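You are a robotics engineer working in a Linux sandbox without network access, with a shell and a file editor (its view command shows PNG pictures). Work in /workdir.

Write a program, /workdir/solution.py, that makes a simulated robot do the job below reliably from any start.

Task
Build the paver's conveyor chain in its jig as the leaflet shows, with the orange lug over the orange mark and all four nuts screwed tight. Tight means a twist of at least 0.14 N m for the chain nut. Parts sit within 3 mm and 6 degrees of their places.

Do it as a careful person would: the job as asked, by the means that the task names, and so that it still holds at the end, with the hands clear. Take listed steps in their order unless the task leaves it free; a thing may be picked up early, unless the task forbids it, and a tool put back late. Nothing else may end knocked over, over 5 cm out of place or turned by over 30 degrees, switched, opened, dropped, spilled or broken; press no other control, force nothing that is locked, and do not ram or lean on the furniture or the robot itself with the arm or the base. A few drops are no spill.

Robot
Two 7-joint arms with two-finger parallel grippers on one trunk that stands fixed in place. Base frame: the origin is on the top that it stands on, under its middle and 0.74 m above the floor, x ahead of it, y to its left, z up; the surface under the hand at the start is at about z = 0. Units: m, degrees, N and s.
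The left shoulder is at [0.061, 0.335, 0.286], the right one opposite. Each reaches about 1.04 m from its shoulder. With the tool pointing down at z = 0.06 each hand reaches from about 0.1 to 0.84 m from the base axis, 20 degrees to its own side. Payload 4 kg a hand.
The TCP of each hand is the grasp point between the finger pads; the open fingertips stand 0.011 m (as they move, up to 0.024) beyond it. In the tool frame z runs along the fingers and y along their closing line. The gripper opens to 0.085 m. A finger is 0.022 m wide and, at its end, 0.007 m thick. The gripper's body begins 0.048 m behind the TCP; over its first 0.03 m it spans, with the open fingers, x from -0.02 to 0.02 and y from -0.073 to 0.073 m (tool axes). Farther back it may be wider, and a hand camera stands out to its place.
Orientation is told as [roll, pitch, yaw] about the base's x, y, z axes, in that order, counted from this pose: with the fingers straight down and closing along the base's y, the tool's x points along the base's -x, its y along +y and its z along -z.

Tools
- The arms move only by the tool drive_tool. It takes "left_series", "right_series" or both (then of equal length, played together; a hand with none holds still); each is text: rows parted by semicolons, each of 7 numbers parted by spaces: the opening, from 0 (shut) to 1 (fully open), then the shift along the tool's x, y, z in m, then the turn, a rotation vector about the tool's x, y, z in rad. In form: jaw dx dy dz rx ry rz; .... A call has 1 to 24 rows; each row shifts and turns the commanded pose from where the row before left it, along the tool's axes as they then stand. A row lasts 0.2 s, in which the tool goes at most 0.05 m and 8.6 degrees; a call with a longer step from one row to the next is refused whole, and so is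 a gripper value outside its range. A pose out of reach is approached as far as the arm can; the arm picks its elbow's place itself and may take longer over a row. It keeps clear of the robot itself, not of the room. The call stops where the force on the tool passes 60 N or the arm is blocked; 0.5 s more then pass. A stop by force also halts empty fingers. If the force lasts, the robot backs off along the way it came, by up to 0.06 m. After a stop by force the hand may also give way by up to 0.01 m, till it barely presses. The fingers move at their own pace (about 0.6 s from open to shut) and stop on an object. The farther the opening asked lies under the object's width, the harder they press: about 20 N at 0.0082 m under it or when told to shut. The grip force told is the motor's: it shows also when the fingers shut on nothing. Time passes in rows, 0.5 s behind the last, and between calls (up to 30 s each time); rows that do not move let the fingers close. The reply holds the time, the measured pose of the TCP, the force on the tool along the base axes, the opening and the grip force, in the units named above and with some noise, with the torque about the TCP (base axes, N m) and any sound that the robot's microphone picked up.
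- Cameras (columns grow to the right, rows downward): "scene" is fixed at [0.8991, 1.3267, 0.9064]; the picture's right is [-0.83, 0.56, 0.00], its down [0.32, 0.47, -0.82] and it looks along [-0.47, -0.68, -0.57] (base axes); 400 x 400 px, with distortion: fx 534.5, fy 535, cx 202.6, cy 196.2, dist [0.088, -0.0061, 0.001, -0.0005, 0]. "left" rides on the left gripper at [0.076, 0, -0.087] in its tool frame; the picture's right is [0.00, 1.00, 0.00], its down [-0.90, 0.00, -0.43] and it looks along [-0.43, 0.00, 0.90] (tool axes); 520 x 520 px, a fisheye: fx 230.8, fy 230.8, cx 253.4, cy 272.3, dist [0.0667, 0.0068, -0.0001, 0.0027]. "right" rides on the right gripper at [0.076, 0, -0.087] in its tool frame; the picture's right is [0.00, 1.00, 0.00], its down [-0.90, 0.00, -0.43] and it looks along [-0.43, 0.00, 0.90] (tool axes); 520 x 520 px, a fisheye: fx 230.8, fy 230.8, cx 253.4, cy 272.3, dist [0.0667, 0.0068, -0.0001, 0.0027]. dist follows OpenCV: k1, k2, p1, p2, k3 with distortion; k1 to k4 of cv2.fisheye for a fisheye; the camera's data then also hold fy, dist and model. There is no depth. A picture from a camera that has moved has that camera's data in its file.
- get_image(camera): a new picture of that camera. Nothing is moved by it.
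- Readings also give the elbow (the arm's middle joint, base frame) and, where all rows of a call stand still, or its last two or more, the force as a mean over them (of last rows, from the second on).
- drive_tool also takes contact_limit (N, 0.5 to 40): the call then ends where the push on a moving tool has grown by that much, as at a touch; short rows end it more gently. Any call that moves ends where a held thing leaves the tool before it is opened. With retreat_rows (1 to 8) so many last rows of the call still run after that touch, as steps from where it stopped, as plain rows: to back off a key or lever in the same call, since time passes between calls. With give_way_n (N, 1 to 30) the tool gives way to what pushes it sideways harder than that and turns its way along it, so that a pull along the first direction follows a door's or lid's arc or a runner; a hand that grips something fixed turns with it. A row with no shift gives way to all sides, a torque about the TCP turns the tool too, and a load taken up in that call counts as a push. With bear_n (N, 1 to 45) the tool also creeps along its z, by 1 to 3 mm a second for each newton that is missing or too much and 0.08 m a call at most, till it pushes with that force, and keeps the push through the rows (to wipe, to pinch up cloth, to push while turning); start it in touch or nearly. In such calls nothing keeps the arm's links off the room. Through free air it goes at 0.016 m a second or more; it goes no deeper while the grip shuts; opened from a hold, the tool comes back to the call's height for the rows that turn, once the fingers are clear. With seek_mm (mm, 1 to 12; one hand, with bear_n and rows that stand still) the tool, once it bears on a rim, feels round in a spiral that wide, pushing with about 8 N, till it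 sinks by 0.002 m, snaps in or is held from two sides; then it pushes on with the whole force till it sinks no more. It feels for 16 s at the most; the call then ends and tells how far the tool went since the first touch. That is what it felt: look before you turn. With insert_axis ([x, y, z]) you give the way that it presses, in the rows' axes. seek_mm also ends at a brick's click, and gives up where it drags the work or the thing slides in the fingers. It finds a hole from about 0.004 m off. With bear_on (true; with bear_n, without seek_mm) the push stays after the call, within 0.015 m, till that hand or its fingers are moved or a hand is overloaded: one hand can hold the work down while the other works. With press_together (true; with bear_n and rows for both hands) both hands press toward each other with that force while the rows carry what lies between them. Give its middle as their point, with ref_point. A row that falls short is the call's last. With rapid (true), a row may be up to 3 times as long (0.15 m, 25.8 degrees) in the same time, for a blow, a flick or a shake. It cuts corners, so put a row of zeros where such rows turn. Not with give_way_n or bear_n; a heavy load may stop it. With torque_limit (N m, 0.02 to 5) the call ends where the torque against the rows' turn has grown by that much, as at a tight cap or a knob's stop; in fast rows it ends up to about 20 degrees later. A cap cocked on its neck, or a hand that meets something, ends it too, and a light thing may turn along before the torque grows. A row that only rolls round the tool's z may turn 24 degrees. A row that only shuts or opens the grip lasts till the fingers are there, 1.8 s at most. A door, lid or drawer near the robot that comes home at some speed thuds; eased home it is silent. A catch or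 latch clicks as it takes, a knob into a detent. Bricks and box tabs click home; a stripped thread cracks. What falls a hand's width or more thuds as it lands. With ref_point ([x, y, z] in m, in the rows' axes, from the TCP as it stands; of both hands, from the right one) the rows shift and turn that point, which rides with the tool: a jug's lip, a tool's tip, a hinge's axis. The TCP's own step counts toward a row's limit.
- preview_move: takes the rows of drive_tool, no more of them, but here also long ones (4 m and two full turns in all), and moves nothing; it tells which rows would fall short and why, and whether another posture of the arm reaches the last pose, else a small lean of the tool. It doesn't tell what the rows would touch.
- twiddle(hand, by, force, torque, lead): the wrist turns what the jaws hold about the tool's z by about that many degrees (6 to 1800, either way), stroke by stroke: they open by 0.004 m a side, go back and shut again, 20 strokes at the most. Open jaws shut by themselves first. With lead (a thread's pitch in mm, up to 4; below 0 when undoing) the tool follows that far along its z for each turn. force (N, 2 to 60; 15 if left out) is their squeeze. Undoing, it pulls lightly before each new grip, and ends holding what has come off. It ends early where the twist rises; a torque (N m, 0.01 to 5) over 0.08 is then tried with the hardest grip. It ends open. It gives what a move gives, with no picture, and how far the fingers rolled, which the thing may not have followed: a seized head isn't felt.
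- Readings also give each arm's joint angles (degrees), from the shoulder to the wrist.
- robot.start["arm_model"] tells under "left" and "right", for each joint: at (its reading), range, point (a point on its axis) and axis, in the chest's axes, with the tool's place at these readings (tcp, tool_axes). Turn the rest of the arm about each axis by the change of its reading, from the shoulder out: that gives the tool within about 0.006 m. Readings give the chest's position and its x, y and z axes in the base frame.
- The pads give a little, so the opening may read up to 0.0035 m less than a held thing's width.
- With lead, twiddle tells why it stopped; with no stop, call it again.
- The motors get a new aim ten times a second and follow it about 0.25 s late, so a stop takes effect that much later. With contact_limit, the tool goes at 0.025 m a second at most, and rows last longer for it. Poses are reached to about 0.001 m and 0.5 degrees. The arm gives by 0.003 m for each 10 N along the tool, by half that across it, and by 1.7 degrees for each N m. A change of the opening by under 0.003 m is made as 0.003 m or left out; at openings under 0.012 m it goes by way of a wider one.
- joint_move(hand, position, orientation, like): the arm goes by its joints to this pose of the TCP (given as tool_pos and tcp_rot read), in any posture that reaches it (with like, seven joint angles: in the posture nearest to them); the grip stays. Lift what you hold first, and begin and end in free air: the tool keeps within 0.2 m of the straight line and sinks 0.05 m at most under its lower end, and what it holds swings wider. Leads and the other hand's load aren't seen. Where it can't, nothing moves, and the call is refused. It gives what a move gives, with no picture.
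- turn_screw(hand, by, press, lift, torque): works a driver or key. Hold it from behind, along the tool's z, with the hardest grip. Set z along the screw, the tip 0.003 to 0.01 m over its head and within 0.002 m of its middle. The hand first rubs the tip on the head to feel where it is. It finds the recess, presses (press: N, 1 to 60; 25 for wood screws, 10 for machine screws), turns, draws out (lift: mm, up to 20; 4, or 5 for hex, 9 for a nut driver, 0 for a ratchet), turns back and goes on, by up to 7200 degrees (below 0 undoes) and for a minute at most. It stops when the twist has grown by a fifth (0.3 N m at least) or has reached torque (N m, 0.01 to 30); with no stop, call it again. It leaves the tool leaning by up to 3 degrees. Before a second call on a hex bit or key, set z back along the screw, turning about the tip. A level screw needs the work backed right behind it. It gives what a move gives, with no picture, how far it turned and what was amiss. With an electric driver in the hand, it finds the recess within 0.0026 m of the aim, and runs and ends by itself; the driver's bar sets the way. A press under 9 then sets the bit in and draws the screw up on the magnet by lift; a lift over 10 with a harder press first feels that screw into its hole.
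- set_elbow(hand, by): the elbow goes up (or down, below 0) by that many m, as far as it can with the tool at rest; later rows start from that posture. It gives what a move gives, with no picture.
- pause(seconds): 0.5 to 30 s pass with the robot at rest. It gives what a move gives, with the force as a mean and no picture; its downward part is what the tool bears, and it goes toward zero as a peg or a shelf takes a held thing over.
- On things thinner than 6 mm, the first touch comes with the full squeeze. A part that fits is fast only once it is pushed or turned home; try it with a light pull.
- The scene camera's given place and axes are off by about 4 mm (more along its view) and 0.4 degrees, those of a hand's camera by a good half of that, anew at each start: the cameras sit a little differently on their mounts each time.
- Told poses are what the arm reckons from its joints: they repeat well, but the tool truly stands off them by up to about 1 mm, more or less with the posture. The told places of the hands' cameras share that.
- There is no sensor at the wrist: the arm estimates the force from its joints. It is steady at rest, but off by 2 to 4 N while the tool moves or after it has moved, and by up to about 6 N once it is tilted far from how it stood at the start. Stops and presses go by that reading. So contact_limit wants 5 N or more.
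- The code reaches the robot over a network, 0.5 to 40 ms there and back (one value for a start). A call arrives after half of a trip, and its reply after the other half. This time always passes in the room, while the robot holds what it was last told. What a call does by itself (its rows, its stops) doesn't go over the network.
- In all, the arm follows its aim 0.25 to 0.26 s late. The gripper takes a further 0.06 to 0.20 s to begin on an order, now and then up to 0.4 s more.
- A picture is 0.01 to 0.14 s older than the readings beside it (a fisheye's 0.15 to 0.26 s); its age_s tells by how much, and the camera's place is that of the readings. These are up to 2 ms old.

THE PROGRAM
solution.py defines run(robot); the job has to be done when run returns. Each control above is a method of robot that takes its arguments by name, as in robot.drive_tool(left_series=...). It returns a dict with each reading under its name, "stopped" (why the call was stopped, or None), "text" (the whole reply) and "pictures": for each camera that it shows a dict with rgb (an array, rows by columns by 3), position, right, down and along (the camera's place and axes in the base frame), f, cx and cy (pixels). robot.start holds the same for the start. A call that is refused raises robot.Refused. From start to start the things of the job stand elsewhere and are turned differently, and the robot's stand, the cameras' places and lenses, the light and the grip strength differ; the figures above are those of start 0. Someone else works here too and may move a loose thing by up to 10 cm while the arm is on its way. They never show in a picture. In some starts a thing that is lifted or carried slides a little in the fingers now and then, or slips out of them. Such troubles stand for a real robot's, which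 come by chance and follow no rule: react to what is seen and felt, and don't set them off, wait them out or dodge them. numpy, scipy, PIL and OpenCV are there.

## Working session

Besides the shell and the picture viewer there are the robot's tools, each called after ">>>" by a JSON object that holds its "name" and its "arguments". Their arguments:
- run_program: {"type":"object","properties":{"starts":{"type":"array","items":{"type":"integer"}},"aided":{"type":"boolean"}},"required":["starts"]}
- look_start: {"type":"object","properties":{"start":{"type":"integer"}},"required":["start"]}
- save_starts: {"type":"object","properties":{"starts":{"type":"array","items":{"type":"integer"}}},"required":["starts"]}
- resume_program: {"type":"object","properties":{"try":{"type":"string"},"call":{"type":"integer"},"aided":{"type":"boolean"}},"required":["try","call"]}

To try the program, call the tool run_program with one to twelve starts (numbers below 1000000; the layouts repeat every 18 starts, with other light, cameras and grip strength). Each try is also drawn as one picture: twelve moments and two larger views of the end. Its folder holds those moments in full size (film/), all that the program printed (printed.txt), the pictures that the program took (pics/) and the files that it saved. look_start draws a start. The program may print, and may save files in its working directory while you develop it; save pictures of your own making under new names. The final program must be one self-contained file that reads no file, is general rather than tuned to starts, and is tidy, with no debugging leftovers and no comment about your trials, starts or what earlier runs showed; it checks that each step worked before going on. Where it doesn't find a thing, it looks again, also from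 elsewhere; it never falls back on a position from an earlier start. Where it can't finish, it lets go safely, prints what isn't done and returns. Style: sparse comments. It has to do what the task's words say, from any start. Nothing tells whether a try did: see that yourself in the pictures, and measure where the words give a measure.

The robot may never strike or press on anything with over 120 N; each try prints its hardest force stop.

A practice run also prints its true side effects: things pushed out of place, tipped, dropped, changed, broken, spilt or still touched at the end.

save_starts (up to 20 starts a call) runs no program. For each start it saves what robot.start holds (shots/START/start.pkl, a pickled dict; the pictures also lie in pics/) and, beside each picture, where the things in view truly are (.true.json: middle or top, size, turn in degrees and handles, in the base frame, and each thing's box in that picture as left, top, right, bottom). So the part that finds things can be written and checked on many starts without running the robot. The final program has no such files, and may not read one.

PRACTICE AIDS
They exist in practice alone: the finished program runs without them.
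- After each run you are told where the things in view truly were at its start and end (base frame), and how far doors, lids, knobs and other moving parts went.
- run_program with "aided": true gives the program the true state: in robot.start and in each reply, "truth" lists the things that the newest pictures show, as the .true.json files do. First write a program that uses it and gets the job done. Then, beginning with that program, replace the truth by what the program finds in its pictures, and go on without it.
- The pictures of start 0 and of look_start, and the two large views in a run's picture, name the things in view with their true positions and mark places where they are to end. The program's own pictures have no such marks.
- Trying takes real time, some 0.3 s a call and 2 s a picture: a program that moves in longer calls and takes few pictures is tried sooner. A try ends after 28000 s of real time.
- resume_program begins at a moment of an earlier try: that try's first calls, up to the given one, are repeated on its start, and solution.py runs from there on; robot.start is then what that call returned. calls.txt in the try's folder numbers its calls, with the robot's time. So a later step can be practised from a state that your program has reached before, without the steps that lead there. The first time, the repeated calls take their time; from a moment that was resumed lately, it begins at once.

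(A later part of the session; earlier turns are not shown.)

```bash
cd /workdir && cat src/20_vision.py src/25_find.py
```

```text
# ---------------------------------------------------------------- seeing

class View:
    """One picture with its camera; a hand camera also knows where its own fingers are."""

    def __init__(self, picture, tool=None, opening=None, mount_error=np.zeros(6)):
        axes = np.array([picture["right"], picture["down"], picture["along"]], float).T
        self.told = Pose(picture["position"], turn(turn_vector(axes)))
        self.camera = self.told.nudged(mount_error)
        self.focal = np.array([picture["f"], picture.get("fy", picture["f"])], float)
        self.centre = np.array([picture["cx"], picture["cy"]], float)
        self.dist, self.fisheye = picture["dist"], picture.get("model") == "fisheye"
        self.tool = tool
        rgb = np.asarray(picture["rgb"], np.float32)
        self.size = np.array(rgb.shape[1::-1])
        self.frame, self.fingers = self.masks(rgb, opening)
        self.open = self.frame & (1 - cv2.dilate(self.fingers, np.ones((5, 5), np.uint8)))
        self.rgb = rgb / np.median(rgb[self.open > 0].mean(-1))
        red, green, blue = np.moveaxis(self.rgb, -1, 0)
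        self.tones = np.dstack([(red + green + blue) / 3, 0.8 * (red - blue), green - (red + blue) / 2])

    def masks(self, rgb, opening):
        frame, fingers = np.ones(rgb.shape[:2], np.uint8), np.zeros(rgb.shape[:2], np.uint8)
        if self.fisheye:
            lit = np.argwhere(cv2.blur(rgb.max(-1), (5, 5)) > 14)[:, ::-1]
            frame[:] = 0
            cv2.fillConvexPoly(frame, cv2.convexHull(lit.astype(np.int32)), 1)
        frame = cv2.erode(frame, np.ones((13, 13), np.uint8), borderValue=0)
        if self.tool is not None:
            for box in gripper_boxes(opening):
                grid = np.array(list(itertools.product(*[np.linspace(*span, 4) for span in box])))
                hull = cv2.convexHull(self.project(self.tool(grid)).astype(np.int32))
                cv2.fillConvexPoly(fingers, hull, 1)
        return frame, fingers

    def project(self, points):
        x, y, z = np.moveaxis(self.camera.local(points), -1, 0)
        k = self.dist
        if self.fisheye:
            radius = np.hypot(x, y) + 1e-12
            angle = np.minimum(np.arctan2(radius, z), 1.6)
            s = angle ** 2
            scale = angle * (1 + s * (k[0] + s * (k[1] + s * (k[2] + s * k[3])))) / radius
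        else:
            z = np.maximum(z, 1e-3)
            s = np.minimum((x ** 2 + y ** 2) / z ** 2, 1.0)
            scale = (1 + s * (k[0] + s * k[1])) / z
        return self.centre + self.focal * np.stack([x * scale, y * scale], -1)

    @staticmethod
    def pick(image, pixels, method=cv2.INTER_LINEAR):
        pixels = np.asarray(pixels, np.float32)
        flat = pixels if pixels.ndim == 3 else pixels[:, None]
        values = cv2.remap(image, flat[..., 0], flat[..., 1], method)
        return values if pixels.ndim == 3 else values[:, 0]

    def shows(self, points):
        pixels = self.project(points)
        shown = self.pick(self.frame, pixels, cv2.INTER_NEAREST) > 0
        if self.tool is not None:
            behind = self.tool.local(points)[..., 0] < 0.02
            shown &= ~(behind & (self.pick(self.fingers, pixels, cv2.INTER_NEAREST) > 0))
        return shown

    def quality(self, points):
        """Greater for points that are seen from near by and from above."""
        sight = self.camera.p - points
        return sight[..., 2] ** 2 / norm(sight) ** 5

    def colours(self, points):
        return self.pick(self.rgb, self.project(points))


def gripper_boxes(opening):
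    """Boxes in the tool frame that cover the gripper as its camera sees it."""
    tip, half = fingertip(opening), opening / 2
    finger = [((-0.012, 0.012), (half - 0.001, half + 0.009), (tip - 0.04, tip + 0.0015)),
              ((-0.012, 0.012), (half, half + 0.016), (tip - 0.04, tip - 0.015)),
              ((-0.018, 0.021), (half - 0.001, half + 0.034), (tip - 0.06, tip - 0.036)),
              ((-0.018, 0.021), (0.7 * half, 0.075), (-0.07, tip - 0.055)),
              ((-0.018, 0.024), (0.0, 0.08), (-0.11, -0.05))]
    return finger + [(x, (-y[1], -y[0]), z) for x, y, z in finger]


def arc(centre, radius, first, last, spacing):
    count = max(int(round(radius * (last - first) / spacing)), 0)
    angles = first + (np.arange(count) + 0.5) * (last - first) / max(count, 1)
    outward = np.column_stack([np.cos(angles), np.sin(angles)])
    return centre + radius * outward, outward


def rims(solid, spacing):
    """Points and outward normals round a solid's outline and its bores."""
    if len(solid.corners) == 1:
        pieces = [arc(solid.corners[0], solid.radius, 0, 2 * np.pi, spacing)]
    else:
        facing = np.arctan2(-solid.sides[:, 0], solid.sides[:, 1])
        pieces = []
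        for corner, side, before, angle in zip(solid.corners, solid.sides, np.roll(facing, 1), facing):
            pieces.append(arc(corner, solid.radius, before, before + (angle - before) % (2 * np.pi), spacing))
            count = max(int(norm(side) / spacing), 1)
            outward = np.tile([np.cos(angle), np.sin(angle)], (count, 1))
            along = (np.arange(count)[:, None] + 0.5) / count
            pieces.append((corner + along * side + solid.radius * outward, outward))
    for x, y, r in solid.bores:
        points, outward = arc((x, y), r, 0, 2 * np.pi, spacing)
        pieces.append((points, -outward))
    return [np.vstack(column) for column in zip(*pieces)]


def contours(solid, eye, spacing):
    """A solid's edges and flanks from an eye: points, directions, points just outside."""
    def lifted(flat, z):
        return np.column_stack([flat, np.broadcast_to(z, len(flat))])

    flat, outward = rims(solid, spacing)
    along = lifted(outward[:, ::-1] * (-1, 1), 0)
    if solid.z0 == solid.z1:
        return [(lifted(flat, solid.z0), along, lifted(flat, solid.z0 + 0.001))]
    bevel = solid.chamfer / 2
    pieces = [(lifted(flat - bevel * outward, z), along, lifted(flat + 3e-4 * outward, z + inward))
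              for z, inward in ((solid.z1 - bevel, -3e-4), (solid.z0, 3e-4))]
    if len(solid.corners) == 1:
        sight = eye[:2] - solid.corners[0]
        if norm(sight) > 2 * solid.radius:
            spread = np.arccos(solid.radius / norm(sight))
            heights = np.arange(solid.z0 + 0.003, solid.z1 - 0.002, 1.5 * spacing)
            for angle in np.arctan2(sight[1], sight[0]) + np.array([-spread, spread]):
                outward = np.tile([np.cos(angle), np.sin(angle)], (len(heights), 1))
                flat = solid.corners[0] + solid.radius * outward
                pieces.append((lifted(flat, heights), np.tile(UP, (len(heights), 1)),
                               lifted(flat + 3e-4 * outward, heights)))
    return pieces


def unhidden(points, eye, bodies):
    sight = (eye - points) / norm(eye - points)[:, None]
    steps = np.concatenate([[0, 0.001, 0.002, 0.004], np.arange(0.007, 0.13, 0.004)])
    rays = points[:, None] + steps[:, None] * sight[:, None]
    low, high = rays.min((0, 1)), rays.max((0, 1))
    clear = np.ones(len(points), bool)
    for body in bodies:
        if norm(body.pose.p - np.clip(body.pose.p, low, high)) > body.extent:
            continue
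        samples = body.pose.local(rays)
        for solid in body.solids:
            near = ((samples > solid.low) & (samples < solid.high)).all(-1)
            if near.any():
                clear[np.nonzero(near)[0][solid.distance(samples[near]) < -1e-4]] = False
    return clear


def all_contours(body, eye, spacing):
    pieces = [piece for solid in body.solids for piece in contours(solid, body.pose.local(eye), spacing)]
    return [np.vstack(column) for column in zip(*pieces)]


def visible_edges(view, body, others=(), spacing=0.002, near=None):
    """The body's edge points that the view can show, and their directions, in the body's frame."""
    points, along, outside = all_contours(body, view.camera.p, spacing)
    seen = view.shows(body.pose(points))
    if near is not None:
        seen &= norm(body.pose(points)[:, :2] - near[:2]) < 0.14
    if seen.any():
        seen[seen] = unhidden(body.pose(outside[seen]), view.camera.p, [body, *others])
    return points[seen], along[seen]


def edge_strength(view, pixels, normals, offsets):
    """Contrast across the normals at each offset (px) along them."""
    def tones(shift):
        return view.pick(view.tones, pixels[:, None] + (offsets + shift)[:, None] * normals[:, None])
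    before, after = tones(-0.8), tones(0.8)
    return norm(after - before) / (0.5 + (before[..., 0] + after[..., 0]) / 4)


def across(view, points, along):
    pixels = view.project(points)
    tangent = view.project(points + 1e-4 * along) - pixels
    return pixels, tangent[..., ::-1] * (-1, 1) / (norm(tangent)[..., None] + 1e-9)


def match_edges(view, points, along, window):
    """For each edge point: the offset (px) of a picture edge, its weight, and px per m of shift."""
    pixels, normals = across(view, points, along)
    offsets = np.arange(-window - 0.5, window + 0.6, 0.5)
    strength = edge_strength(view, pixels, normals, offsets)
    left, middle, right = strength[:, :-2], strength[:, 1:-1], strength[:, 2:]
    merit = np.sqrt(middle) * np.exp(-0.5 * (offsets[1:-1] / window) ** 2)
    merit = merit * ((middle >= left) & (middle > right))
    best = np.arange(len(points)), merit.argmax(1)
    bend = np.minimum(left[best] - 2 * middle[best] + right[best], -1e-6)
    offset = offsets[best[1] + 1] + np.clip(0.25 * (left[best] - right[best]) / bend, -0.25, 0.25)
    weight = np.clip((middle[best] - 0.04) / 0.12, 0, 1) * (merit[best] > 0)
    slopes = [((view.project(points + 1e-4 * axis) - pixels) * normals).sum(-1) for axis in np.eye(3)]
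    return offset, weight, np.column_stack(slopes) / 1e-4


def leverage(pose, points, slopes):
    """How each edge offset changes with a nudge of the pose that carries the points."""
    slopes = slopes @ pose.R
    return np.hstack([slopes, np.cross(pose.local(points), slopes)])


def robust_step(jacobian, offsets, weights, scale, spread, so_far):
    """Least squares that discounts outliers and keeps so_far + step within about the spread."""
    step, prior = np.zeros(len(spread)), 1 / np.asarray(spread, float) ** 2
    for softness in (3, 1.5, 1, 1):
        w = weights / (1 + ((offsets - jacobian @ step) / (softness * scale)) ** 2) ** 2
        step = np.linalg.solve(jacobian.T @ (w[:, None] * jacobian) + np.diag(prior),
                               jacobian.T @ (w * offsets) - prior * so_far)
    return step


def fit(views, body, freedom, others=(), riders=(), axes=np.eye(3), windows=(4, 2.5, 1.5, 1.5), near=None):
    """Moves a body onto the picture edges; returns its pose and the share of its edges found.

    freedom holds the spread allowed for shifts along and turns about the axes. The others
    only hide edges; the riders move with the body. With near, only edges round that point count.
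    """
    pose, so_far = body.pose, np.zeros(6)
    spread = np.maximum(freedom, 1e-7)
    for index, window in enumerate(windows):
        if index == 0 or (index == len(windows) - 2 and not riders):
            group = [Body(body.solids, pose), *riders]
            edges = []
            for view, member in itertools.product(views, group):
                hiding = [other for other in (*group, *others) if other is not member]
                points, along = visible_edges(view, member, hiding, near=near)
                if len(points) > 8:
                    edges.append((view, pose.local(member.pose(points)), along @ member.pose.R.T @ pose.R))
            if not edges:
                return pose, 0.0
        found = [(pose(points), *match_edges(view, pose(points), along @ pose.R.T, window))
                 for view, points, along in edges]
        points, offsets, weights, slopes = (np.concatenate(column) for column in zip(*found))
        jacobian = leverage(Pose(pose.p, axes), points, slopes)
        step = robust_step(jacobian, offsets, weights, 0.5 * window, spread, so_far)
        pose, so_far = Pose(pose.p + axes @ step[:3], turn(axes @ step[3:]) @ pose.R), so_far + step
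    return pose, float(np.mean(weights * (np.abs(offsets - jacobian @ step) < 1.0)))


def calibrate(views, body):
    """Finds the camera's mounting error and the body's place on the bench from several views."""
    pose, mount, moved = body.pose, np.zeros(6), np.zeros(6)
    spread = [0.01] * 3 + [0.02] * 3 + [0.05, 0.05, 1e-7, 1e-7, 1e-7, 0.1]
    for window in (10, 8, 5, 3, 2, 1.5, 1.5):
        found = []
        for view in views:
            points, along = visible_edges(view, Body(body.solids, pose), spacing=0.004)
            offsets, weights, slopes = match_edges(view, pose(points), along @ pose.R.T, window)
            jacobian = [-leverage(view.camera, pose(points), slopes), leverage(pose, pose(points), slopes)]
            found.append((np.hstack(jacobian), offsets, weights))
        jacobian, offsets, weights = (np.concatenate(column) for column in zip(*found))
        step = robust_step(jacobian, offsets, weights, 0.5 * window, spread, np.append(mount, moved))
        mount, moved, pose = mount + step[:6], moved + step[6:], pose.nudged(step[6:])
        for view in views:
            view.camera = view.told.nudged(mount)
    return mount, pose, float(np.mean(weights * (np.abs(offsets) < 1.0)))


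# ---------------------------------------------------------------- finding things

ON_BENCH = (0.004, 0.004, 0, 0, 0, 0.1)


class Chart:
    """A grid over the bench on which pictures are laid flat; rows run along y, columns along x."""

    def __init__(self, low, high, cell):
        self.low, self.cell = np.array(low[:2], float), cell
        self.blocks = np.ceil((np.array(high[:2]) - self.low) / cell / 8).astype(int)

    def place(self, column, row):
        return self.low + self.cell * np.stack([column, row], -1)

    def enlarged(self, coarse):
        return cv2.resize(coarse.astype(np.float32), None, fx=8, fy=8)

    def lay(self, view, image, z):
        """The image as it falls on the plane at height z, and how well each place is seen."""
        flat = self.place(*np.meshgrid(*[np.arange(count) * 8 + 3.5 for count in self.blocks]))
        points = np.dstack([flat, np.full(flat.shape[:2], z)])
        pixels = self.enlarged(view.project(points))
        quality = self.enlarged(view.quality(points)) * View.pick(view.open, pixels, cv2.INTER_NEAREST)
        return View.pick(image, pixels), quality

    def blend(self, views, z, measure):
        total, weight = 0, 1e-6
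        for view in views:
            values, quality = measure(view, z)
            total, weight = total + values * quality[..., None], weight + quality[..., None]
        return total / weight

    def tint(self, views, z, test):
        """The share of the views in which each place passes a colour test."""
        def passes(view, z):
            rgb, quality = self.lay(view, view.rgb, z)
            return test(rgb)[..., None], np.sign(quality)
        return self.blend(views, z, passes)[..., 0].astype(np.float32)

    def grain(self, views, z):
        """Edge directions as (cos, sin) of twice their angle, shorter where the edge is faint."""
        def directions(view, z):
            tones, quality = self.lay(view, view.tones, z)
            gx, gy = (cv2.Sobel(tones, -1, dx, 1 - dx, scale=1.25e-4 / self.cell) for dx in (1, 0))
            xx, yy, xy = (gx * gx).sum(-1), (gy * gy).sum(-1), (gx * gy).sum(-1)
            power = xx + yy + (0.025 + 0.015 * tones[..., 0]) ** 2
            return np.dstack([xx - yy, 2 * xy]) / power[..., None], quality
        return self.blend(views, z, directions)

    def outline_score(self, grain, points, normals):
        half = int(np.abs(points).max() / self.cell) + 3
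        kernel = np.zeros((2 * half + 1, 2 * half + 1, 2), np.float32)
        columns, rows = np.round(points / self.cell).astype(int).T + half
        nx, ny = normals.T
        np.add.at(kernel, (rows, columns), np.column_stack([nx * nx - ny * ny, 2 * nx * ny]) / len(points))
        return sum(cv2.filter2D(grain[..., k], -1, kernel[..., k], borderType=cv2.BORDER_CONSTANT)
                   for k in (0, 1))


def blue(rgb):
    return (rgb[..., 2] > 1.45 * rgb[..., 0]) & (rgb[..., 2] > 0.25)


def orange(rgb):
    return (rgb[..., 0] > 1.45 * rgb[..., 1]) & (rgb[..., 0] > 1.8 * rgb[..., 2]) & (rgb[..., 0] > 0.6)


def brass(rgb):
    return (rgb[..., 2] < 0.8 * rgb[..., 0]) & ~orange(rgb)


def grey(rgb):
    return rgb[..., 2] > 0.75 * rgb[..., 0]


def white(rgb):
    return (rgb.min(-1) > 1.15) & (rgb.max(-1) < 1.3 * rgb.min(-1))


def find_by_colour(views, zones, least, centre, radius, yaws):
    """The level pose round a centre in which zones (solid, colour test, weight) match best, or None."""
    chart = Chart(centre[:2] - radius - 0.26, centre[:2] + radius + 0.26, 0.004)
    tints = {test: chart.tint(views, solid.z1, test) for solid, test, _ in zones}
    offsets = np.dstack([*np.meshgrid(*[np.arange(-64, 65) * chart.cell] * 2), np.zeros((129, 129))])
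    near = norm(chart.place(*np.meshgrid(*[np.arange(8 * count) for count in chart.blocks])) - centre[:2]) < radius
    found = None
    for yaw in yaws:
        kernels = dict.fromkeys(tints, 0)
        for solid, test, weight in zones:
            inside = solid.distance(level(0, 0, -solid.z1, yaw).local(offsets)) <= 0
            kernels[test] = kernels[test] + weight * inside / inside.sum()
        score = sum(cv2.filter2D(tints[test], -1, kernels[test], borderType=cv2.BORDER_CONSTANT)
                    for test in tints)
        _, top, _, (column, row) = cv2.minMaxLoc(score * near)
        if top > least:
            least, found = top, level(*chart.place(column, row), 0, yaw)
    return found


def find_jig(views):
    zones = [(JIG[0], blue, 2.5), (block(-0.235, 0.235, -0.075, 0.075, 0, BASE_TOP), blue, -2.5),
             (block(0.028, 0.1, 0.027, 0.05, 0, BASE_TOP), orange, 0.3)]
    return find_by_colour(views, zones, 0.35, np.array([0.35, 0]), 0.55, range(0, 360, 3))


def find_leaflet(views, jig):
    """The stand of the leaflet that leans behind the jig, or None."""
    zones = [(block(-0.21, 0.21, -0.03, 0, 0, 0), white, 2), (block(-0.24, 0.24, -0.03, 0.03, 0, 0), white, -2.3),
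             (block(-0.21, 0.21, -0.12, 0, 0, 0), white, 0.5)]
    foot = find_by_colour(views, zones, 0.3, jig((0, -0.18, 0)), 0.14, jig.yaw + np.arange(-20, 21, 2))
    if foot is None:
        return None
    page = Body([PAGE], foot @ Pose(R=about("x", -60)))
    pose, support = fit(views, page, (0.02, 0.02, 0, 0, 0, 0.05), windows=(10, 8, 5, 3, 2, 2))
    return Body(LEAFLET, pose @ Pose(R=about("x", 90))) if support > 0.4 else None


@functools.cache
def rim_balls(kind):
    """Points round a shape's edges."""
    return np.array([(x, y, z, 0.0) for solid in SHAPES[kind] for x, y in rims(solid, 0.006)[0]
                     for z in (solid.z0, solid.z1)])


def middle(kind):
    return (rim_balls(kind).min(0) + rim_balls(kind).max(0))[:3] / 2


def alike(kind, pose, any_yaw=False):
    """The poses in which a part would look the same; turned over only if it isn't upright."""
    step = 15 if any_yaw or kind == "roller" else SYMMETRY[kind]
    poses = [pose @ level(0, 0, 0, yaw) for yaw in range(0, 360, step)]
    if "link" not in kind and pose.tilt > 30:
        poses += [pose @ Pose(2 * middle(kind) * UP, about("y", 180)) for pose in poses]
    return poses


class Part(Body):
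    def __init__(self, kind, pose, score=0.0):
        super().__init__(SHAPES[kind], pose)
        self.kind, self.score = kind, score

    def footprint(self):
        """Balls through the part's middle that reach down to the bench."""
        along = (0,) if self.kind in ("roller", "nut") else (-0.04, -0.02, 0, 0.02, 0.04)
        spots = self.pose([(x, 0, 0) for x in along])[:, :2]
        return np.array([(x, y, z, 0.014 if self.kind == "roller" else 0.009) for x, y in spots for z in (0.003, 0.016)])


@functools.cache
def features(kind):
    """A shape's edges from straight above, in groups of height, points and normals."""
    groups = {}
    for solid in SHAPES[kind]:
        flat, outward = rims(solid, 0.001)
        beside = np.column_stack([flat + 3e-4 * outward, np.full(len(flat), solid.z1 - 3e-4)])
        seen = unhidden(beside, 10 * UP, [Body(SHAPES[kind])])
        in_bore = Solid(solid.corners, solid.radius, -1, 1).distance(beside) < 0
        for bore in (False, True):
            rows = np.hstack([flat - solid.chamfer / 2 * outward, outward])[seen & (in_bore == bore)]
            if len(rows) and not (bore and kind == "bushed link" and solid.z0 == 0):
                groups.setdefault((solid.z1, bore), []).append(rows)
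    return [(z, *np.hsplit(np.vstack(rows), 2)) for (z, _), rows in groups.items()]


LIKENESS = {"lug bar": 0.45, "bushed link": 0.3, "pin link": 0.28, "inner bar": 0.45, "outer bar": 0.28,
            "roller": 0.36, "nut": 0.42}


class Search:
    """Looks for parts that stand level in a piece of the bench."""

    def __init__(self, views, low, high):
        self.views, self.chart = views, Chart(low, high, 0.00125)
        self.grain = functools.cache(lambda z: cv2.GaussianBlur(self.chart.grain(views, z), (3, 3), 0.6))
        self.seeds = functools.cache(self.seeds)

    def seeds(self, kind, z):
        """Places where the outline of this kind may stand at height z."""
        top, points, normals = features(kind)[0]
        best, best_yaw = -1, 0
        for yaw in range(0, SYMMETRY[kind], 20 if kind == "nut" else 6):
            R = about("z", yaw)[:2, :2]
            score = self.chart.outline_score(self.grain(round(z + top, 4)), points @ R.T, normals @ R.T)
            best_yaw, best = np.where(score > best, yaw, best_yaw), np.maximum(score, best)
        peaks = np.argwhere((best > 0.25) & (best == cv2.dilate(best, np.ones((11, 11)))))
        return [level(*self.chart.place(column, row), z, best_yaw[row, column])
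                for row, column in sorted(peaks, key=lambda at: -best[tuple(at)])[:40]]

    def likeness(self, kind, pose):
        scores = []
        for top, points, normals in features(kind):
            cells = (points @ pose.R[:2, :2].T + pose.p[:2] - self.chart.low) / self.chart.cell
            nx, ny = pose.R[:2, :2] @ normals.T
            cos, sin = View.pick(self.grain(round(pose.p[2] + top, 4)), cells).T
            scores.append(np.mean(cos * (nx * nx - ny * ny) + sin * 2 * nx * ny))
        return 0.5 * (np.mean(scores) + np.min(scores))

    def candidates(self, kind, z):
        found = []
        for seed in self.seeds(kind if kind in ("roller", "nut") else "outer bar", z):
            poses = [seed, seed @ level(0, 0, 0, 180)]
            for size in (1, 0.5):
                steps = size * np.diag([0.0015, 0.0015, 0, 0, 0, 0.04])[[0, 1, 5]]
                for step in steps:
                    pose = max(poses, key=lambda pose: self.likeness(kind, pose))
                    poses = [pose, pose.nudged(step), pose.nudged(-step)]
            found.append(max((Part(kind, pose, self.likeness(kind, pose)) for pose in poses),
                             key=lambda part: part.score))
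        return found

    def parts(self, wanted, known):
        """Up to so many parts of each wanted kind that do not overlap the known bodies."""
        found = []
        for kind in LIKENESS:
            heights = (RACK_TOP, 0) if "bar" in kind else (0,)
            options = [part for z in heights if wanted.get(kind) for part in self.candidates(kind, z)]
            for part in sorted(options, key=lambda part: -part.score):
                enough = sum(other.kind == kind for other in found) >= wanted[kind]
                if enough or part.score < LIKENESS[kind]:
                    break
                if clearance(part.footprint(), known + found) > -0.002 and coloured(self.views, part):
                    found.append(part)
        return found


def coloured(views, part):
    """Whether the part's top shows its kind's colour in the nearest views."""
    solid = part.solids[0]
    flat = [(x, y) for x in (-0.012, 0, 0.012) for y in (-0.012, 0, 0.012)]
    if part.kind in ("roller", "nut"):
        flat = arc((0, 0), solid.bores[0][2] + 0.002, 0, 2 * np.pi, 0.004)[0]
    points = part.pose([(x, y, solid.z1) for x, y in flat])
    views = [view for view in views if view.shows(points).mean() > 0.5]
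    views = sorted(views, key=lambda view: -view.quality(part.pose.p))[:3]
    test = {"lug bar": orange, "nut": brass}.get(part.kind, grey)
    return any(test(view.colours(points[view.shows(points)]).mean(0)) for view in views)
```

```bash
cd /workdir && cat src/27_stray.py src/30_arm.py
```

```text
# ---------------------------------------------------------------- finding a fallen part

RESTS = {"pin link": (0, 101.5), "bushed link": (0, 104, 104, 180), "roller": (0, 90), "nut": (0, 90)}
SIGHTS = np.array([about("z", 137.508 * k) @ about("y", np.degrees(np.arccos(1 - (k + 0.5) / 80))) @ UP
                   for k in range(160)])
BINS = 8


def settled(kind, pose):
    """The attitude of rest on the bench or the rack that is close to this pose, or None."""
    if kind == "roller":
        pose = pose @ level(0, 0, 0, np.degrees(np.arctan2(-pose.R[2, 0], pose.R[2, 1])))
    for variant, roll in itertools.product(alike(kind, pose), RESTS.get(kind, [0])):
        R = about("z", variant.yaw) @ about("x", roll)
        rest = Pose(variant(middle(kind)) - R @ middle(kind), R)
        height = lowest(carried(rest, rim_balls(kind)))
        for support in (0, RACK_TOP):
            if norm(turn_vector(R.T @ variant.R)) < 0.11 and abs(height - support) < 0.003:
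                return rest.shifted((support - height) * UP)
    return None


@functools.cache
def templates(kind):
    """For each direction of sight, edge points (about the shape's middle) with their directions."""
    body, found = Body(SHAPES[kind]), []
    for eye in middle(kind) + 0.25 * SIGHTS:
        points, along, outside = all_contours(body, eye, 0.002)
        edges = np.hstack([points - middle(kind), along])[unhidden(outside, eye, [body])]
        found.append(edges[np.linspace(0, len(edges) - 1, 48).astype(int)])
    return np.array(found)


def direction_bins(normals):
    return np.round(np.arctan2(normals[..., 1], normals[..., 0]) * BINS / np.pi).astype(int) % BINS


def unprinted(view, leaflet):
    """The open part of the picture without the leaflet's page."""
    mask = view.open.copy()
    if leaflet is not None:
        corners = np.array([(-0.22, 0, 0), (0.22, 0, 0), (0.22, 0, 0.3), (-0.22, 0, 0.3)])
        outline = np.linspace(corners, np.roll(corners, -1, 0), 20, axis=1).reshape(-1, 3)
        cv2.fillPoly(mask, [view.project(leaflet.pose(outline)).astype(np.int32)], 0)
    return mask > 0


def strange_edges(view, mask, known):
    """For each direction, the distance (px) to an edge that is neither grain nor part of a known body."""
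    tones = cv2.GaussianBlur(view.tones, (3, 3), 0.6)
    hue = tones[..., 1:] / (tones[..., :1] + 0.1)
    foreign = (norm(hue - np.median(hue[mask], 0)) > 0.12) | (abs(tones[..., 0] - 1.1) > 0.65)
    gain = 200 / (0.5 + tones[..., :1] / 2)
    gx, gy = ((cv2.Sobel(tones, -1, dx, 1 - dx) * gain).astype(np.int16) for dx in (1, 0))
    edges = (cv2.Canny(gx, gy, 50, 100, L2gradient=True) > 0) & mask & grown(foreign)
    gx, gy = gx.astype(float), gy.astype(float)
    angle = np.arctan2(2 * (gx * gy).sum(-1), (gx * gx - gy * gy).sum(-1)) / 2 * BINS / np.pi
    facing = [abs(wrap(angle - k, BINS)) for k in range(BINS)]
    explained = np.zeros((BINS, *edges.shape), bool)
    for body in known:
        points, along = visible_edges(view, body, [other for other in known if other is not body])
        pixels, normals = across(view, body.pose(points), along @ body.pose.R.T)
        explained[(direction_bins(normals), *np.round(pixels).astype(int).T[::-1])] = True
    for k in range(BINS):
        edges &= ~(grown(explained[k]) & (facing[k] < 1.5))
    return np.array([cv2.distanceTransform(np.uint8(~edges | (off > 1)), cv2.DIST_L2, 3) for off in facing])


def grown(mask):
    return cv2.dilate(np.uint8(mask), np.ones((5, 5), np.uint8)) > 0


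class StraySearch:
    """Looks for a part in any attitude by climbing from random guesses to the unexplained edges."""

    def __init__(self, views, jig, parts, leaflet):
        self.views, self.known, self.hiding = views, [Body(JIG, jig), *parts], [Body(DECK, jig), *parts]
        self.masks = [unprinted(view, leaflet) for view in views]
        self.distances = [strange_edges(view, mask, self.known) for view, mask in zip(views, self.masks)]
        self.chance = np.random.default_rng(0)

    def scores(self, kind, poses, tolerance):
        """How well the edges match for each of a stack of poses of the part's middle."""
        total, count = 0, 0.7
        for view, mask, distance in zip(self.views, self.masks, self.distances):
            sight = ((view.camera.p - poses.p)[:, None] @ poses.R)[:, 0]
            edges = templates(kind)[(sight @ SIGHTS.T).argmax(1)][:, ::2 if tolerance > 4 else 1]
            points, along = (half @ poses.R.transpose(0, 2, 1) for half in np.split(edges, 2, -1))
            pixels, normals = across(view, points + poses.p[:, None], along)
            column, row = np.moveaxis(np.round(pixels).astype(int).clip(0, view.size - 1), -1, 0)
            match = np.maximum(1 - (distance[direction_bins(normals), row, column] / tolerance) ** 2, 0)
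            total, count = total + (mask[row, column] * match).mean(1), count + mask[row, column].mean(1)
        return total / count

    def guesses(self, kind, centre, radius, count, tumbled):
        """Poses of the part's middle, mostly where all views show edges of many directions."""
        spots = self.chance.uniform((-radius, -radius, 0.005), (radius, radius, 0.03 + 0.05 * tumbled), (300, 300, 3))
        spots[..., :2] += centre[:2]
        variety = [View.pick(np.where(mask, np.exp(-distance / 12).mean(0), np.float32(0.2)), view.project(spots))
                   for view, mask, distance in zip(self.views, self.masks, self.distances)]
        weight = np.prod(np.maximum(variety, 0.02), 0, float).ravel() ** (4 / len(variety))
        spots = self.chance.choice(spots.reshape(-1, 3), count, p=weight / weight.sum())
        if tumbled:
            return Pose(spots, Rotation.random(count, self.chance).as_matrix())
        angles = self.chance.choice(RESTS.get(kind, [0]), count), self.chance.uniform(0, 360, count)
        R = Rotation.from_euler("xz", np.transpose(angles), degrees=True).as_matrix()
        depth = (R[:, 2] @ (rim_balls(kind)[:, :3] - middle(kind)).T).min(1)
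        spots[:, 2] = self.chance.choice((0, 0, RACK_TOP), count) - depth
        return Pose(spots, R)

    def climb(self, kind, poses):
        size = np.ptp(rim_balls(kind)[:, 0]) / 3 + 0.005
        for keep, tolerance in ((800, 8), (500, 7), (300, 6), (200, 5), (120, 4), (80, 3), (50, 3), (30, 2.5)):
            best = np.argsort(-self.scores(kind, poses, tolerance))[:keep]
            poses = Pose(poses.p[best], poses.R[best])
            for _ in range(3):
                steps = self.chance.normal(0, 4e-4 * tolerance, (12, keep, 6)) * np.linspace(0, 1, 12)[:, None, None]
                turns = Rotation.from_rotvec(steps[..., 3:].reshape(-1, 3) / size).as_matrix()
                p, R = poses.p + steps[..., :3], turns.reshape(12, keep, 3, 3) @ poses.R
                scores = self.scores(kind, Pose(p.reshape(-1, 3), R.reshape(-1, 3, 3)), tolerance)
                best = scores.reshape(12, keep).argmax(0), np.arange(keep)
                poses = Pose(p[best], R[best])
        return [Pose(p, R) @ Pose(-middle(kind)) for p, R in zip(poses.p, poses.R)]

    def verified(self, kind, pose):
        """The part as fitted from this pose; its score is 0 if it could not lie there."""
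        pose, support = fit(self.views, Part(kind, pose), (0.005, 0.005, 0.005, 0.1, 0.1, 0.1), self.hiding)
        rest = settled(kind, pose)
        if rest is not None:
            rest, resting = fit(self.views, Part(kind, rest), ON_BENCH, self.hiding)
            if resting > support - 0.15:
                pose, support = rest, max(support, resting)
        part, rim = Part(kind, max(alike(kind, pose), key=lambda pose: pose.R[2, 2])), carried(pose, rim_balls(kind))
        seen = sum(len(visible_edges(view, part, self.hiding)[0]) > 24 for view in self.views)
        if seen > 1 and -0.004 < min(lowest(rim), clearance(rim, self.known)) < 0.004 + RACK_TOP:
            part.score = support + 0.5 * self.scores(kind, stack([pose @ Pose(middle(kind))]), 2.5)[0]
        return part

    def find(self, kind, centre, radius, hints):
        found = [self.verified(kind, pose) for pose in hints]
        for tumbled, count in ((False, 20000), (True, 60000)):
            poses = self.climb(kind, self.guesses(kind, centre, radius, count, tumbled))
            found += [self.verified(kind, pose) for pose in poses[:8]]
            best = max(found, key=lambda part: part.score)
            if best.score > 0.95:
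                break
        return best if best.score > 0.7 else None


# ---------------------------------------------------------------- the robot

FULL_OPENING = 0.085
WRIST_TO_TCP = 0.3095
UPPER_ARM, FOREARM = 0.4208, 0.3144
CLEAR_HEIGHT = 0.09
ABOVE_PARTS = Body([block(-1.5, 1.5, -1.5, 1.5, -1, CLEAR_HEIGHT - 0.02)])
HAND_BALLS = [
    (0, 0, -0.088, 0.038), (0, 0, -0.13, 0.04), (0, 0, -0.18, 0.04), (0, 0, -0.24, 0.042),
    (0, 0, -0.31, 0.05), (0.082, 0, -0.102, 0.022), (0.05, 0, -0.125, 0.018),
    (0.065, 0.02, -0.17, 0.028), (0.065, -0.02, -0.17, 0.028), (-0.055, 0, -0.115, 0.026)]
TRUNK = [
    rod((0, 0, 0), (0, 0, 0.09), 0.045), Body([block(-0.12, 0.08, -0.026, 0.026, 0.08, 0.11)]),
    rod((0, 0, 0.1), (-0.09, 0, 0.8), 0.022), rod((-0.11, 0, 0.83), (0.0, 0, 0.83), 0.055),
    rod((0.06, 0.33, 0), (0.06, 0.33, 0.33), 0.05), rod((0.06, -0.33, 0), (0.06, -0.33, 0.33), 0.05)]


def fingertip(opening):
    """How far the fingertips stand beyond the TCP."""
    return np.sqrt(0.057 ** 2 - (opening / 2 - 0.005) ** 2) - 0.0325


@functools.cache
def hand_balls(opening):
    tip, half = fingertip(opening), opening / 2
    finger = [(x, half + 0.0035, tip - 0.0035, 0.0035) for x in (-0.008, 0, 0.008)]
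    finger += [(x, half + 0.005, tip - depth, 0.005) for x in (-0.006, 0.006) for depth in (0.012, 0.022)]
    finger += [(0, half + 0.01, tip - 0.036, 0.011), (0, half + 0.016, tip - 0.058, 0.017),
               (0, 0.04 + 0.16 * opening, -0.075, 0.02)]
    return np.array(finger + [(x, -y, z, r) for x, y, z, r in finger] + HAND_BALLS)


class Linkage:
    """How an arm stands, elbow up, for a pose of the tool or a stack of them."""

    def __init__(self, start, name):
        model = start["arm_model"][name]
        points = Pose(start["chest position"], np.array(start["chest axes"]).T)(model["point"])
        self.shoulder = np.append(points[0, :2], points[1, 2])
        self.sense = np.sign(model["axis"][0][2])

    def distance(self, points):
        return norm((points - self.shoulder)[..., :2])

    def joints(self, pose):
        wrist = pose.p - WRIST_TO_TCP * pose.R[..., 2]
        span = norm(wrist - self.shoulder)[..., None]
        along = (wrist - self.shoulder) / span
        upward = UP - along * along[..., 2:]
        foot = (span ** 2 + UPPER_ARM ** 2 - FOREARM ** 2) / (2 * span)
        rise = np.sqrt(np.maximum(UPPER_ARM ** 2 - foot ** 2, 0)) / norm(upward)[..., None]
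        return self.shoulder + foot * along + rise * upward, wrist

    def spare(self, pose):
        """About how far the wrist is from where a joint reaches its limit."""
        elbow, wrist = self.joints(pose)
        span, out = norm(wrist - self.shoulder), self.distance(wrist)
        bend = ((wrist - elbow) * pose.R[..., 2]).sum(-1) / FOREARM
        return np.min([span - 0.25, 0.725 - span, out - 0.15, 0.3 * (bend + 0.39)], axis=0)

    def balls(self, pose):
        elbow, wrist = self.joints(pose)
        upper = [self.shoulder + t * (elbow - self.shoulder) for t in (0.5, 0.75, 1)]
        return sized(np.stack(upper + [elbow + t * (wrist - elbow) for t in (0.2, 0.4, 0.6, 0.8)], -2), 0.048)

    def polar(self, pose):
        """Wrist distance and heading, TCP height, and the tool's yaw and lean from that heading."""
        _, y, z = np.moveaxis(pose.R, -1, 0)
        out = (pose.p - WRIST_TO_TCP * z - self.shoulder)[..., :2]
        outward = out / norm(out)[..., None]
        leftward = outward[..., ::-1] * (-1, 1)
        heading = np.degrees(np.arctan2(out[..., 1], out[..., 0]))
        closing = y + y[..., 2:] / (1 - z[..., 2:]) * (z - UP)
        yaw = np.degrees(np.arctan2(-closing[..., 0], closing[..., 1])) - heading
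        lean = z[..., :2] / np.sinc(np.arccos(np.clip(-z[..., 2:], -1, 1)) / np.pi)
        return np.stack([norm(out), heading, pose.p[..., 2], yaw % 360,
                         (lean * leftward).sum(-1), -(lean * outward).sum(-1)], -1)

    def from_polar(self, distance, heading, z, yaw, side=0.0, inward=0.0):
        facing = about("z", heading)
        R = facing @ turn((side, inward, 0)) @ pointing_down(yaw)
        p = self.shoulder + distance * facing[:, 0] + WRIST_TO_TCP * R[:, 2]
        return Pose((p[0], p[1], z), R)


def subdivide(pose_at, start):
    """Poses along pose_at(0..1) that lie no more than a row apart."""
    count = 1
    while True:
        poses = [start] + [pose_at(k / count) for k in range(1, count + 1)]
        worst = max(max(norm(b.p - a.p) / 0.047, norm((a.R - b.R).ravel()) / 0.202)
                    for a, b in zip(poses, poses[1:]))
        if worst <= 1:
            return poses[1:]
        count = max(count + 1, int(count * worst))


def straight(start, goal):
    spin = turn_vector(start.R.T @ goal.R)
    return subdivide(lambda t: Pose(start.p + t * (goal.p - start.p), start.R @ turn(t * spin)), start)


def detours(start, goal):
    """Ways between two polar poses as lists of keys, the shorter ones first."""
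    def length(keys):
        return norm(np.diff(keys, axis=0) * (1, 0.008, 1, 0.006, 0.3, 0.3)).sum()

    chance = np.random.default_rng(0)
    ways = [[start, goal]]
    for _ in range(1000):
        a, b = start.copy(), goal.copy()
        for key in (a, b):
            key[2] = max(key[2], chance.uniform(0, 0.4))
        vias = [a + t * (b - a) for t in np.sort(chance.uniform(-0.3, 1.3, chance.integers(3)).clip(0, 1))]
        for via in vias:
            free = [chance.triangular(0.26, 0.26, 0.62), via[1] + chance.normal(0, 15), chance.uniform(0.12, 0.5),
                    chance.uniform(40, 320), 0, 0]
            via[:] = np.where(chance.random(6) < 0.55, free, via)
        ways.append([start, a, *vias, b, goal])
    return sorted({round(length(keys), 3): keys for keys in ways[::-1]}.values(), key=length)


class Hand:
    def __init__(self, robot, name):
        self.robot, self.name = robot, name
        self.linkage = Linkage(robot.start, name)
        self.opening = FULL_OPENING
        self.mount_error = np.zeros(6)
        self.load = np.zeros((0, 4))
        self.shunned = []
        self.read(robot.start, lost=True)

    def read(self, reply, lost=False):
        """Takes the readings; the commanded pose is estimated afresh when it is lost."""
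        def value(key):
            return np.array(reply[f"{self.name}_{key}"], float)
        R = Rotation.from_euler("xyz", value("tcp_rot"), degrees=True).as_matrix() @ TOOL_DOWN
        self.pose = Pose(value("tool_pos"), R)
        self.width, self.elbow, self.roll = float(value("grip_width")), value("elbow"), value("joint angles")[6]
        if lost:
            self.aim, self.agreed = self.pose, 1

    def rows(self, poses):
        rows = []
        for a, b in zip([self.aim] + poses, poses):
            step = [self.opening / FULL_OPENING, *a.local(b.p), *turn_vector(a.R.T @ b.R)]
            rows.append(" ".join(f"{value:.6f}" for value in step))
        return {f"{self.name}_series": "; ".join(rows)}

    def drive(self, poses, **options):
        """Runs through the poses; returns why it was stopped, if it was."""
        for first in range(0, len(poses), 24):
            batch = poses[first:first + 24]
            reply = self.robot.drive_tool(**self.rows(batch), **options)
            self.read(reply)
            miss = self.pose.p - batch[-1].p
            twist = turn_vector(batch[-1].R.T @ self.pose.R)
            if reply["stopped"] or norm(miss) > 0.006 or norm(twist) > 0.04:
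                self.read(reply, lost=True)
                return reply["stopped"] or "it fell short"
            self.aim = batch[-1]
        self.agreed = min(self.agreed + 1, 12)
        self.aim = Pose(self.aim.p + miss / self.agreed, self.aim.R @ turn(twist / self.agreed))
        return None

    def lower(self, goal, rims=(), limit=12):
        """Goes over the goal and down to it by feel, slowly at the end and at the rims' heights above it."""
        top = max(self.aim.p[2] - goal.p[2], 1e-4)
        poses = straight(self.aim, goal.shifted(top * UP))
        if len(poses) > 1 or norm(poses[0].p - self.aim.p) > 0.01:
            why, poses = self.drive(poses), []
            if why:
                return why
        while top > 0:
            ahead = max([rim for rim in rims if rim - 0.004 < top] + [0])
            top = max(top - np.clip(top - ahead - 0.003, 0.0017, 0.04), 0)
            poses.append(goal.shifted(top * UP))
        return self.drive(poses, contact_limit=limit)

    def hover(self, pose):
        """The pose straight above in which the hand and its load clear the tops of the parts."""
        return pose.shifted(max(CLEAR_HEIGHT - lowest(self.shape(pose)), 0) * UP)

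    def rise(self, **options):
        goal = self.hover(self.aim)
        if goal.p[2] < self.aim.p[2] + 0.012:
            return None
        loosened = self.aim.shifted(0.01 * UP)
        return self.drive([loosened] + straight(loosened, goal), **options)

    def jaws(self, opening):
        self.opening = min(opening, FULL_OPENING)
        self.read(self.robot.drive_tool(**self.rows([self.aim])))

    def shape(self, pose):
        return carried(pose, np.vstack([hand_balls(self.opening), self.load]))

    def bodies(self):
        wrist = self.linkage.joints(self.pose)[1]
        return [rod(self.linkage.shoulder, self.elbow, 0.055), rod(self.elbow, wrist, 0.05),
                rod(wrist - 0.05 * self.pose.R[:, 2], self.pose((0, 0, 0.02)), 0.075)]

    def routes(self, goal, room, robot):
        """Ways round the shoulder to the goal that keep clear of the room and the rest of the robot."""
        def margins(poses):
            return np.concatenate([gaps(self.shape(poses), room + robot), gaps(self.linkage.balls(poses), room),
                                   self.linkage.spare(poses)[:, None] + 0.012], -1).min(0)

        start = self.linkage.polar(self.aim)
        by_joint = 180 + self.linkage.sense * self.roll
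        start[3] = by_joint + wrap(start[3] - by_joint)
        need = np.minimum(margins(stack([self.aim, goal])) - 0.002, 0.012)
        for keys in detours(start, self.linkage.polar(goal)):
            if (margins(stack([self.linkage.from_polar(*key) for key in keys])) <= need).any():
                continue
            route = [self.aim]
            for one, two in zip(keys, keys[1:]):
                if norm(two - one) > 1e-6:
                    route += subdivide(lambda t: self.linkage.from_polar(*(one + t * (two - one))), route[-1])
            if (margins(stack(route)) > need).all():
                yield route[1:] or [goal]

    def travel(self, goal, room, robot, then=()):
        """Goes to the goal if there is a way there, and on from there through the further poses."""
        room = [*room, ABOVE_PARTS]
        body = np.vstack([self.shape(goal), self.linkage.balls(goal)])
        if self.linkage.spare(goal) < -0.005 or clearance(body, room) < 0:
            return False
        for route in itertools.islice(self.routes(goal, room, robot), 25):
            every = -(-len(route) // (24 - len(then)))
            verdict = self.robot.preview_move(**self.rows([*route[::-every][::-1], *then]))["text"]
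            if "no clear posture" in verdict:
                break
            if "fall short" not in verdict:
                why = self.drive(route)
                if why:
                    raise Trouble(f"the {self.name} arm was stopped on its way: {why}")
                if self.linkage.joints(self.pose)[0][2] - self.elbow[2] > 0.012:
                    self.read(self.robot.set_elbow(hand=self.name, by=0.3))
                return True
        return False
```

```bash
cd /workdir && cat src/40_plan.py
```

```text
# ---------------------------------------------------------------- planning grasps

class Pinch(NamedTuple):
    """Where the pads close on a part: over a point, between two heights. Yaw 0 closes along its y."""
    point: tuple
    yaws: tuple
    width: float
    low: float
    high: float

    @property
    def opening(self):
        return min(self.width + 0.014, FULL_OPENING)

    @functools.cache
    def tools(self, pitches, backs=(0,)):
        """Poses of the tool in the part's frame, drawn back by so much, in which the pads still bear."""
        tip, tools = fingertip(self.width), []
        pad = np.array([(x, 0, tip - depth) for x in np.linspace(-0.011, 0.011, 12)
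                        for depth in np.arange(0, 0.035, 0.001)])
        line = [(*self.point, z) for z in np.arange(self.low, self.high, 0.0003)]
        for yaw, pitch, back in itertools.product(self.yaws, pitches, backs):
            R = pointing_down(yaw, pitch)
            points = pad @ R.T
            z = self.low - points[:, 2].min()
            centre = points[points[:, 2] + z < self.high, :2].mean(0)
            tool = Pose((*(self.point - centre), z), R) @ Pose(-back * UP)
            across_pad, _, along_pad = tool.local(line).T
            if not back or ((abs(across_pad) < 0.01) & (along_pad < tip - 0.002)).sum() > 12:
                tools.append((tool, 50 * back))
        return tools


ANY_YAW = tuple(range(0, 360, 30))
BY_EDGES = [Pinch((x, 0), (0,), 0.036, 0.0015, PLATE) for x in (0, -0.026)]
# The first pinch of each kind is the one that is firm enough for fitting.
PINCHES = {
    "pin link": [Pinch((0, 0), (90,), 0.076, 0.028, 0.064), Pinch(HOLES[0], ANY_YAW, 0.012, 0.03, 0.064)],
    "bushed link": [BY_EDGES[0], Pinch(HOLES[0], ANY_YAW, 0.02, 0.012, 0.038)],
    "roller": [Pinch((0, 0), (0,), 0.032, 0.005, 0.025)],
    "inner bar": BY_EDGES,
    "outer bar": BY_EDGES,
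    "lug bar": [Pinch((0, 0.011), (0, 180), 0.058, 0.0015, PLATE),
                *[Pinch((x, 0), (0, 180), 0.036, 0.0015, PLATE) for x in (-0.036, 0.036)]],
    "nut": [Pinch((0, 0), (0,), 0.019, 0.002, 0.011), Pinch((0, 0), (90,), 0.0219, 0.002, 0.011)],
}
STAGING_COST = 3


class Plan(NamedTuple):
    cost: float
    hand: Hand
    part: Part
    pinch: Pinch
    tool: Pose
    source: Pose
    target: Pose = None


def station_costs(hand, poses, pinch, bodies):
    """How awkward it is to come straight down to each tool pose; infinite where it can't be done."""
    tools, linkage = stack(poses), hand.linkage
    _, _, _, yaw, side, inward = linkage.polar(tools).T
    roll, lean = abs(yaw - 180) + abs(np.degrees(side)), np.degrees(np.hypot(side, inward))
    spare = np.minimum(linkage.spare(tools), linkage.spare(tools.shifted(CLEAR_HEIGHT * UP)))
    shut = carried(tools, hand_balls(pinch.width))
    able = (spare > 0) & (roll < 166) & (lean < 66)
    able &= (lowest(shut) > 0.0012) & (lowest(shut[:, -len(HAND_BALLS):]) > 0.008)
    costs = lean / 80 + (lean / 60) ** 4 + roll / 600 + np.maximum(roll - 140, 0) / 50
    costs += np.maximum(0.025 - spare, 0) * 30
    for pose in hand.shunned:
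        same = norm((tools.R - pose.R).reshape(-1, 9)) < 0.45
        costs += (norm(tools.p - pose.p) < 0.04) * (0.5 + 3 * same)
    if able.any():
        tools = Pose(tools.p[able], tools.R[able])
        shape = carried(tools, hand_balls(pinch.opening))
        swept = [shape + (0, 0, z, 0) for z in (0.002, 0.012, 0.027, 0.05, 0.08)]
        room = gaps(np.concatenate([*swept, linkage.balls(tools)], 1), bodies, enough=0.015)
        costs[able] += np.where(room.min(1) < 0.0025, np.inf, ((1 - room / 0.015) ** 2).sum(1))
    return np.where(able, costs, np.inf)


def takings(hand, part, pinch, tools, bodies):
    """For each pose of the tool on the part that can be reached, the best way to take it so."""
    sources = alike(part.kind, part.pose)
    costs = station_costs(hand, [source @ tool for tool, _ in tools for source in sources], pinch, bodies)
    return [Plan(cost + row.min(), hand, part, pinch, tool, sources[row.argmin()])
            for (tool, cost), row in zip(tools, costs.reshape(len(tools), -1)) if row.min() < np.inf]


def with_target(plan, targets, costs, bodies):
    costs = costs + station_costs(plan.hand, [target @ plan.tool for target in targets], plan.pinch, bodies)
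    return plan._replace(cost=plan.cost + costs.min(), target=targets[costs.argmin()])


def with_landing(plan, landings, bodies):
    """Ends the plan on a free spot. A part let go a little tilted falls upright; else it stays lying."""
    upright = swing(plan.tool.R[:, 2], -UP)
    lean, targets, costs = np.degrees(norm(upright)), [], []
    for tilt, cost in ((0, 0), (12, 0.4), (24, 0.8), (lean, 5)) if lean > 35 else ((0, 0),):
        tilted = Pose(R=turn(upright * tilt / max(lean, 1)))
        tilted = tilted.shifted(-lowest(carried(tilted, rim_balls(plan.part.kind))) * UP)
        targets += [pose @ tilted for pose, _ in landings]
        costs += [cost + later + norm(pose.p - plan.source.p) for pose, later in landings]
    return with_target(plan, targets, np.array(costs), bodies)


def cheapest(plans):
    return min((plan for plan in plans if plan.cost < np.inf), key=lambda plan: plan.cost, default=None)


def fitting_plan(hand, part, seat, bodies):
    """The best way to bring the part straight to its seat; a far-stretched arm is less exact."""
    if part.pose.tilt > 15:
        return None
    pinch, others = PINCHES[part.kind][0], [body for body in bodies if body is not part]
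    tools = pinch.tools((0,) if part.kind == "nut" else tuple(range(-30, 31, 10)))
    stretch = 25 * max(hand.linkage.distance(seat.p) - 0.55, 0)
    targets = alike(part.kind, seat, any_yaw=part.kind == "nut")
    return cheapest(with_target(plan, targets, stretch, others) for plan in takings(hand, part, pinch, tools, bodies))


def staging_plan(hand, part, landings, bodies):
    """The best way to stand the part on a free spot, from where it can be fitted."""
    plans, best = [], None
    for index, pinch in enumerate(PINCHES[part.kind]):
        tools = pinch.tools(tuple(range(-100, 101, 10)), (0, 0.004, 0.008, 0.012))
        plans += takings(hand, part, pinch, [(tool, cost + (index > 0)) for tool, cost in tools], bodies)
    for plan in sorted(plans, key=lambda plan: plan.cost)[:40]:
        if landings and (best is None or plan.cost + 0.3 < best.cost):
            plan = with_landing(plan, landings, [body for body in bodies if body is not part])
            best = cheapest([plan, best or plan])
    return best and best._replace(cost=best.cost + STAGING_COST, target=None)
```

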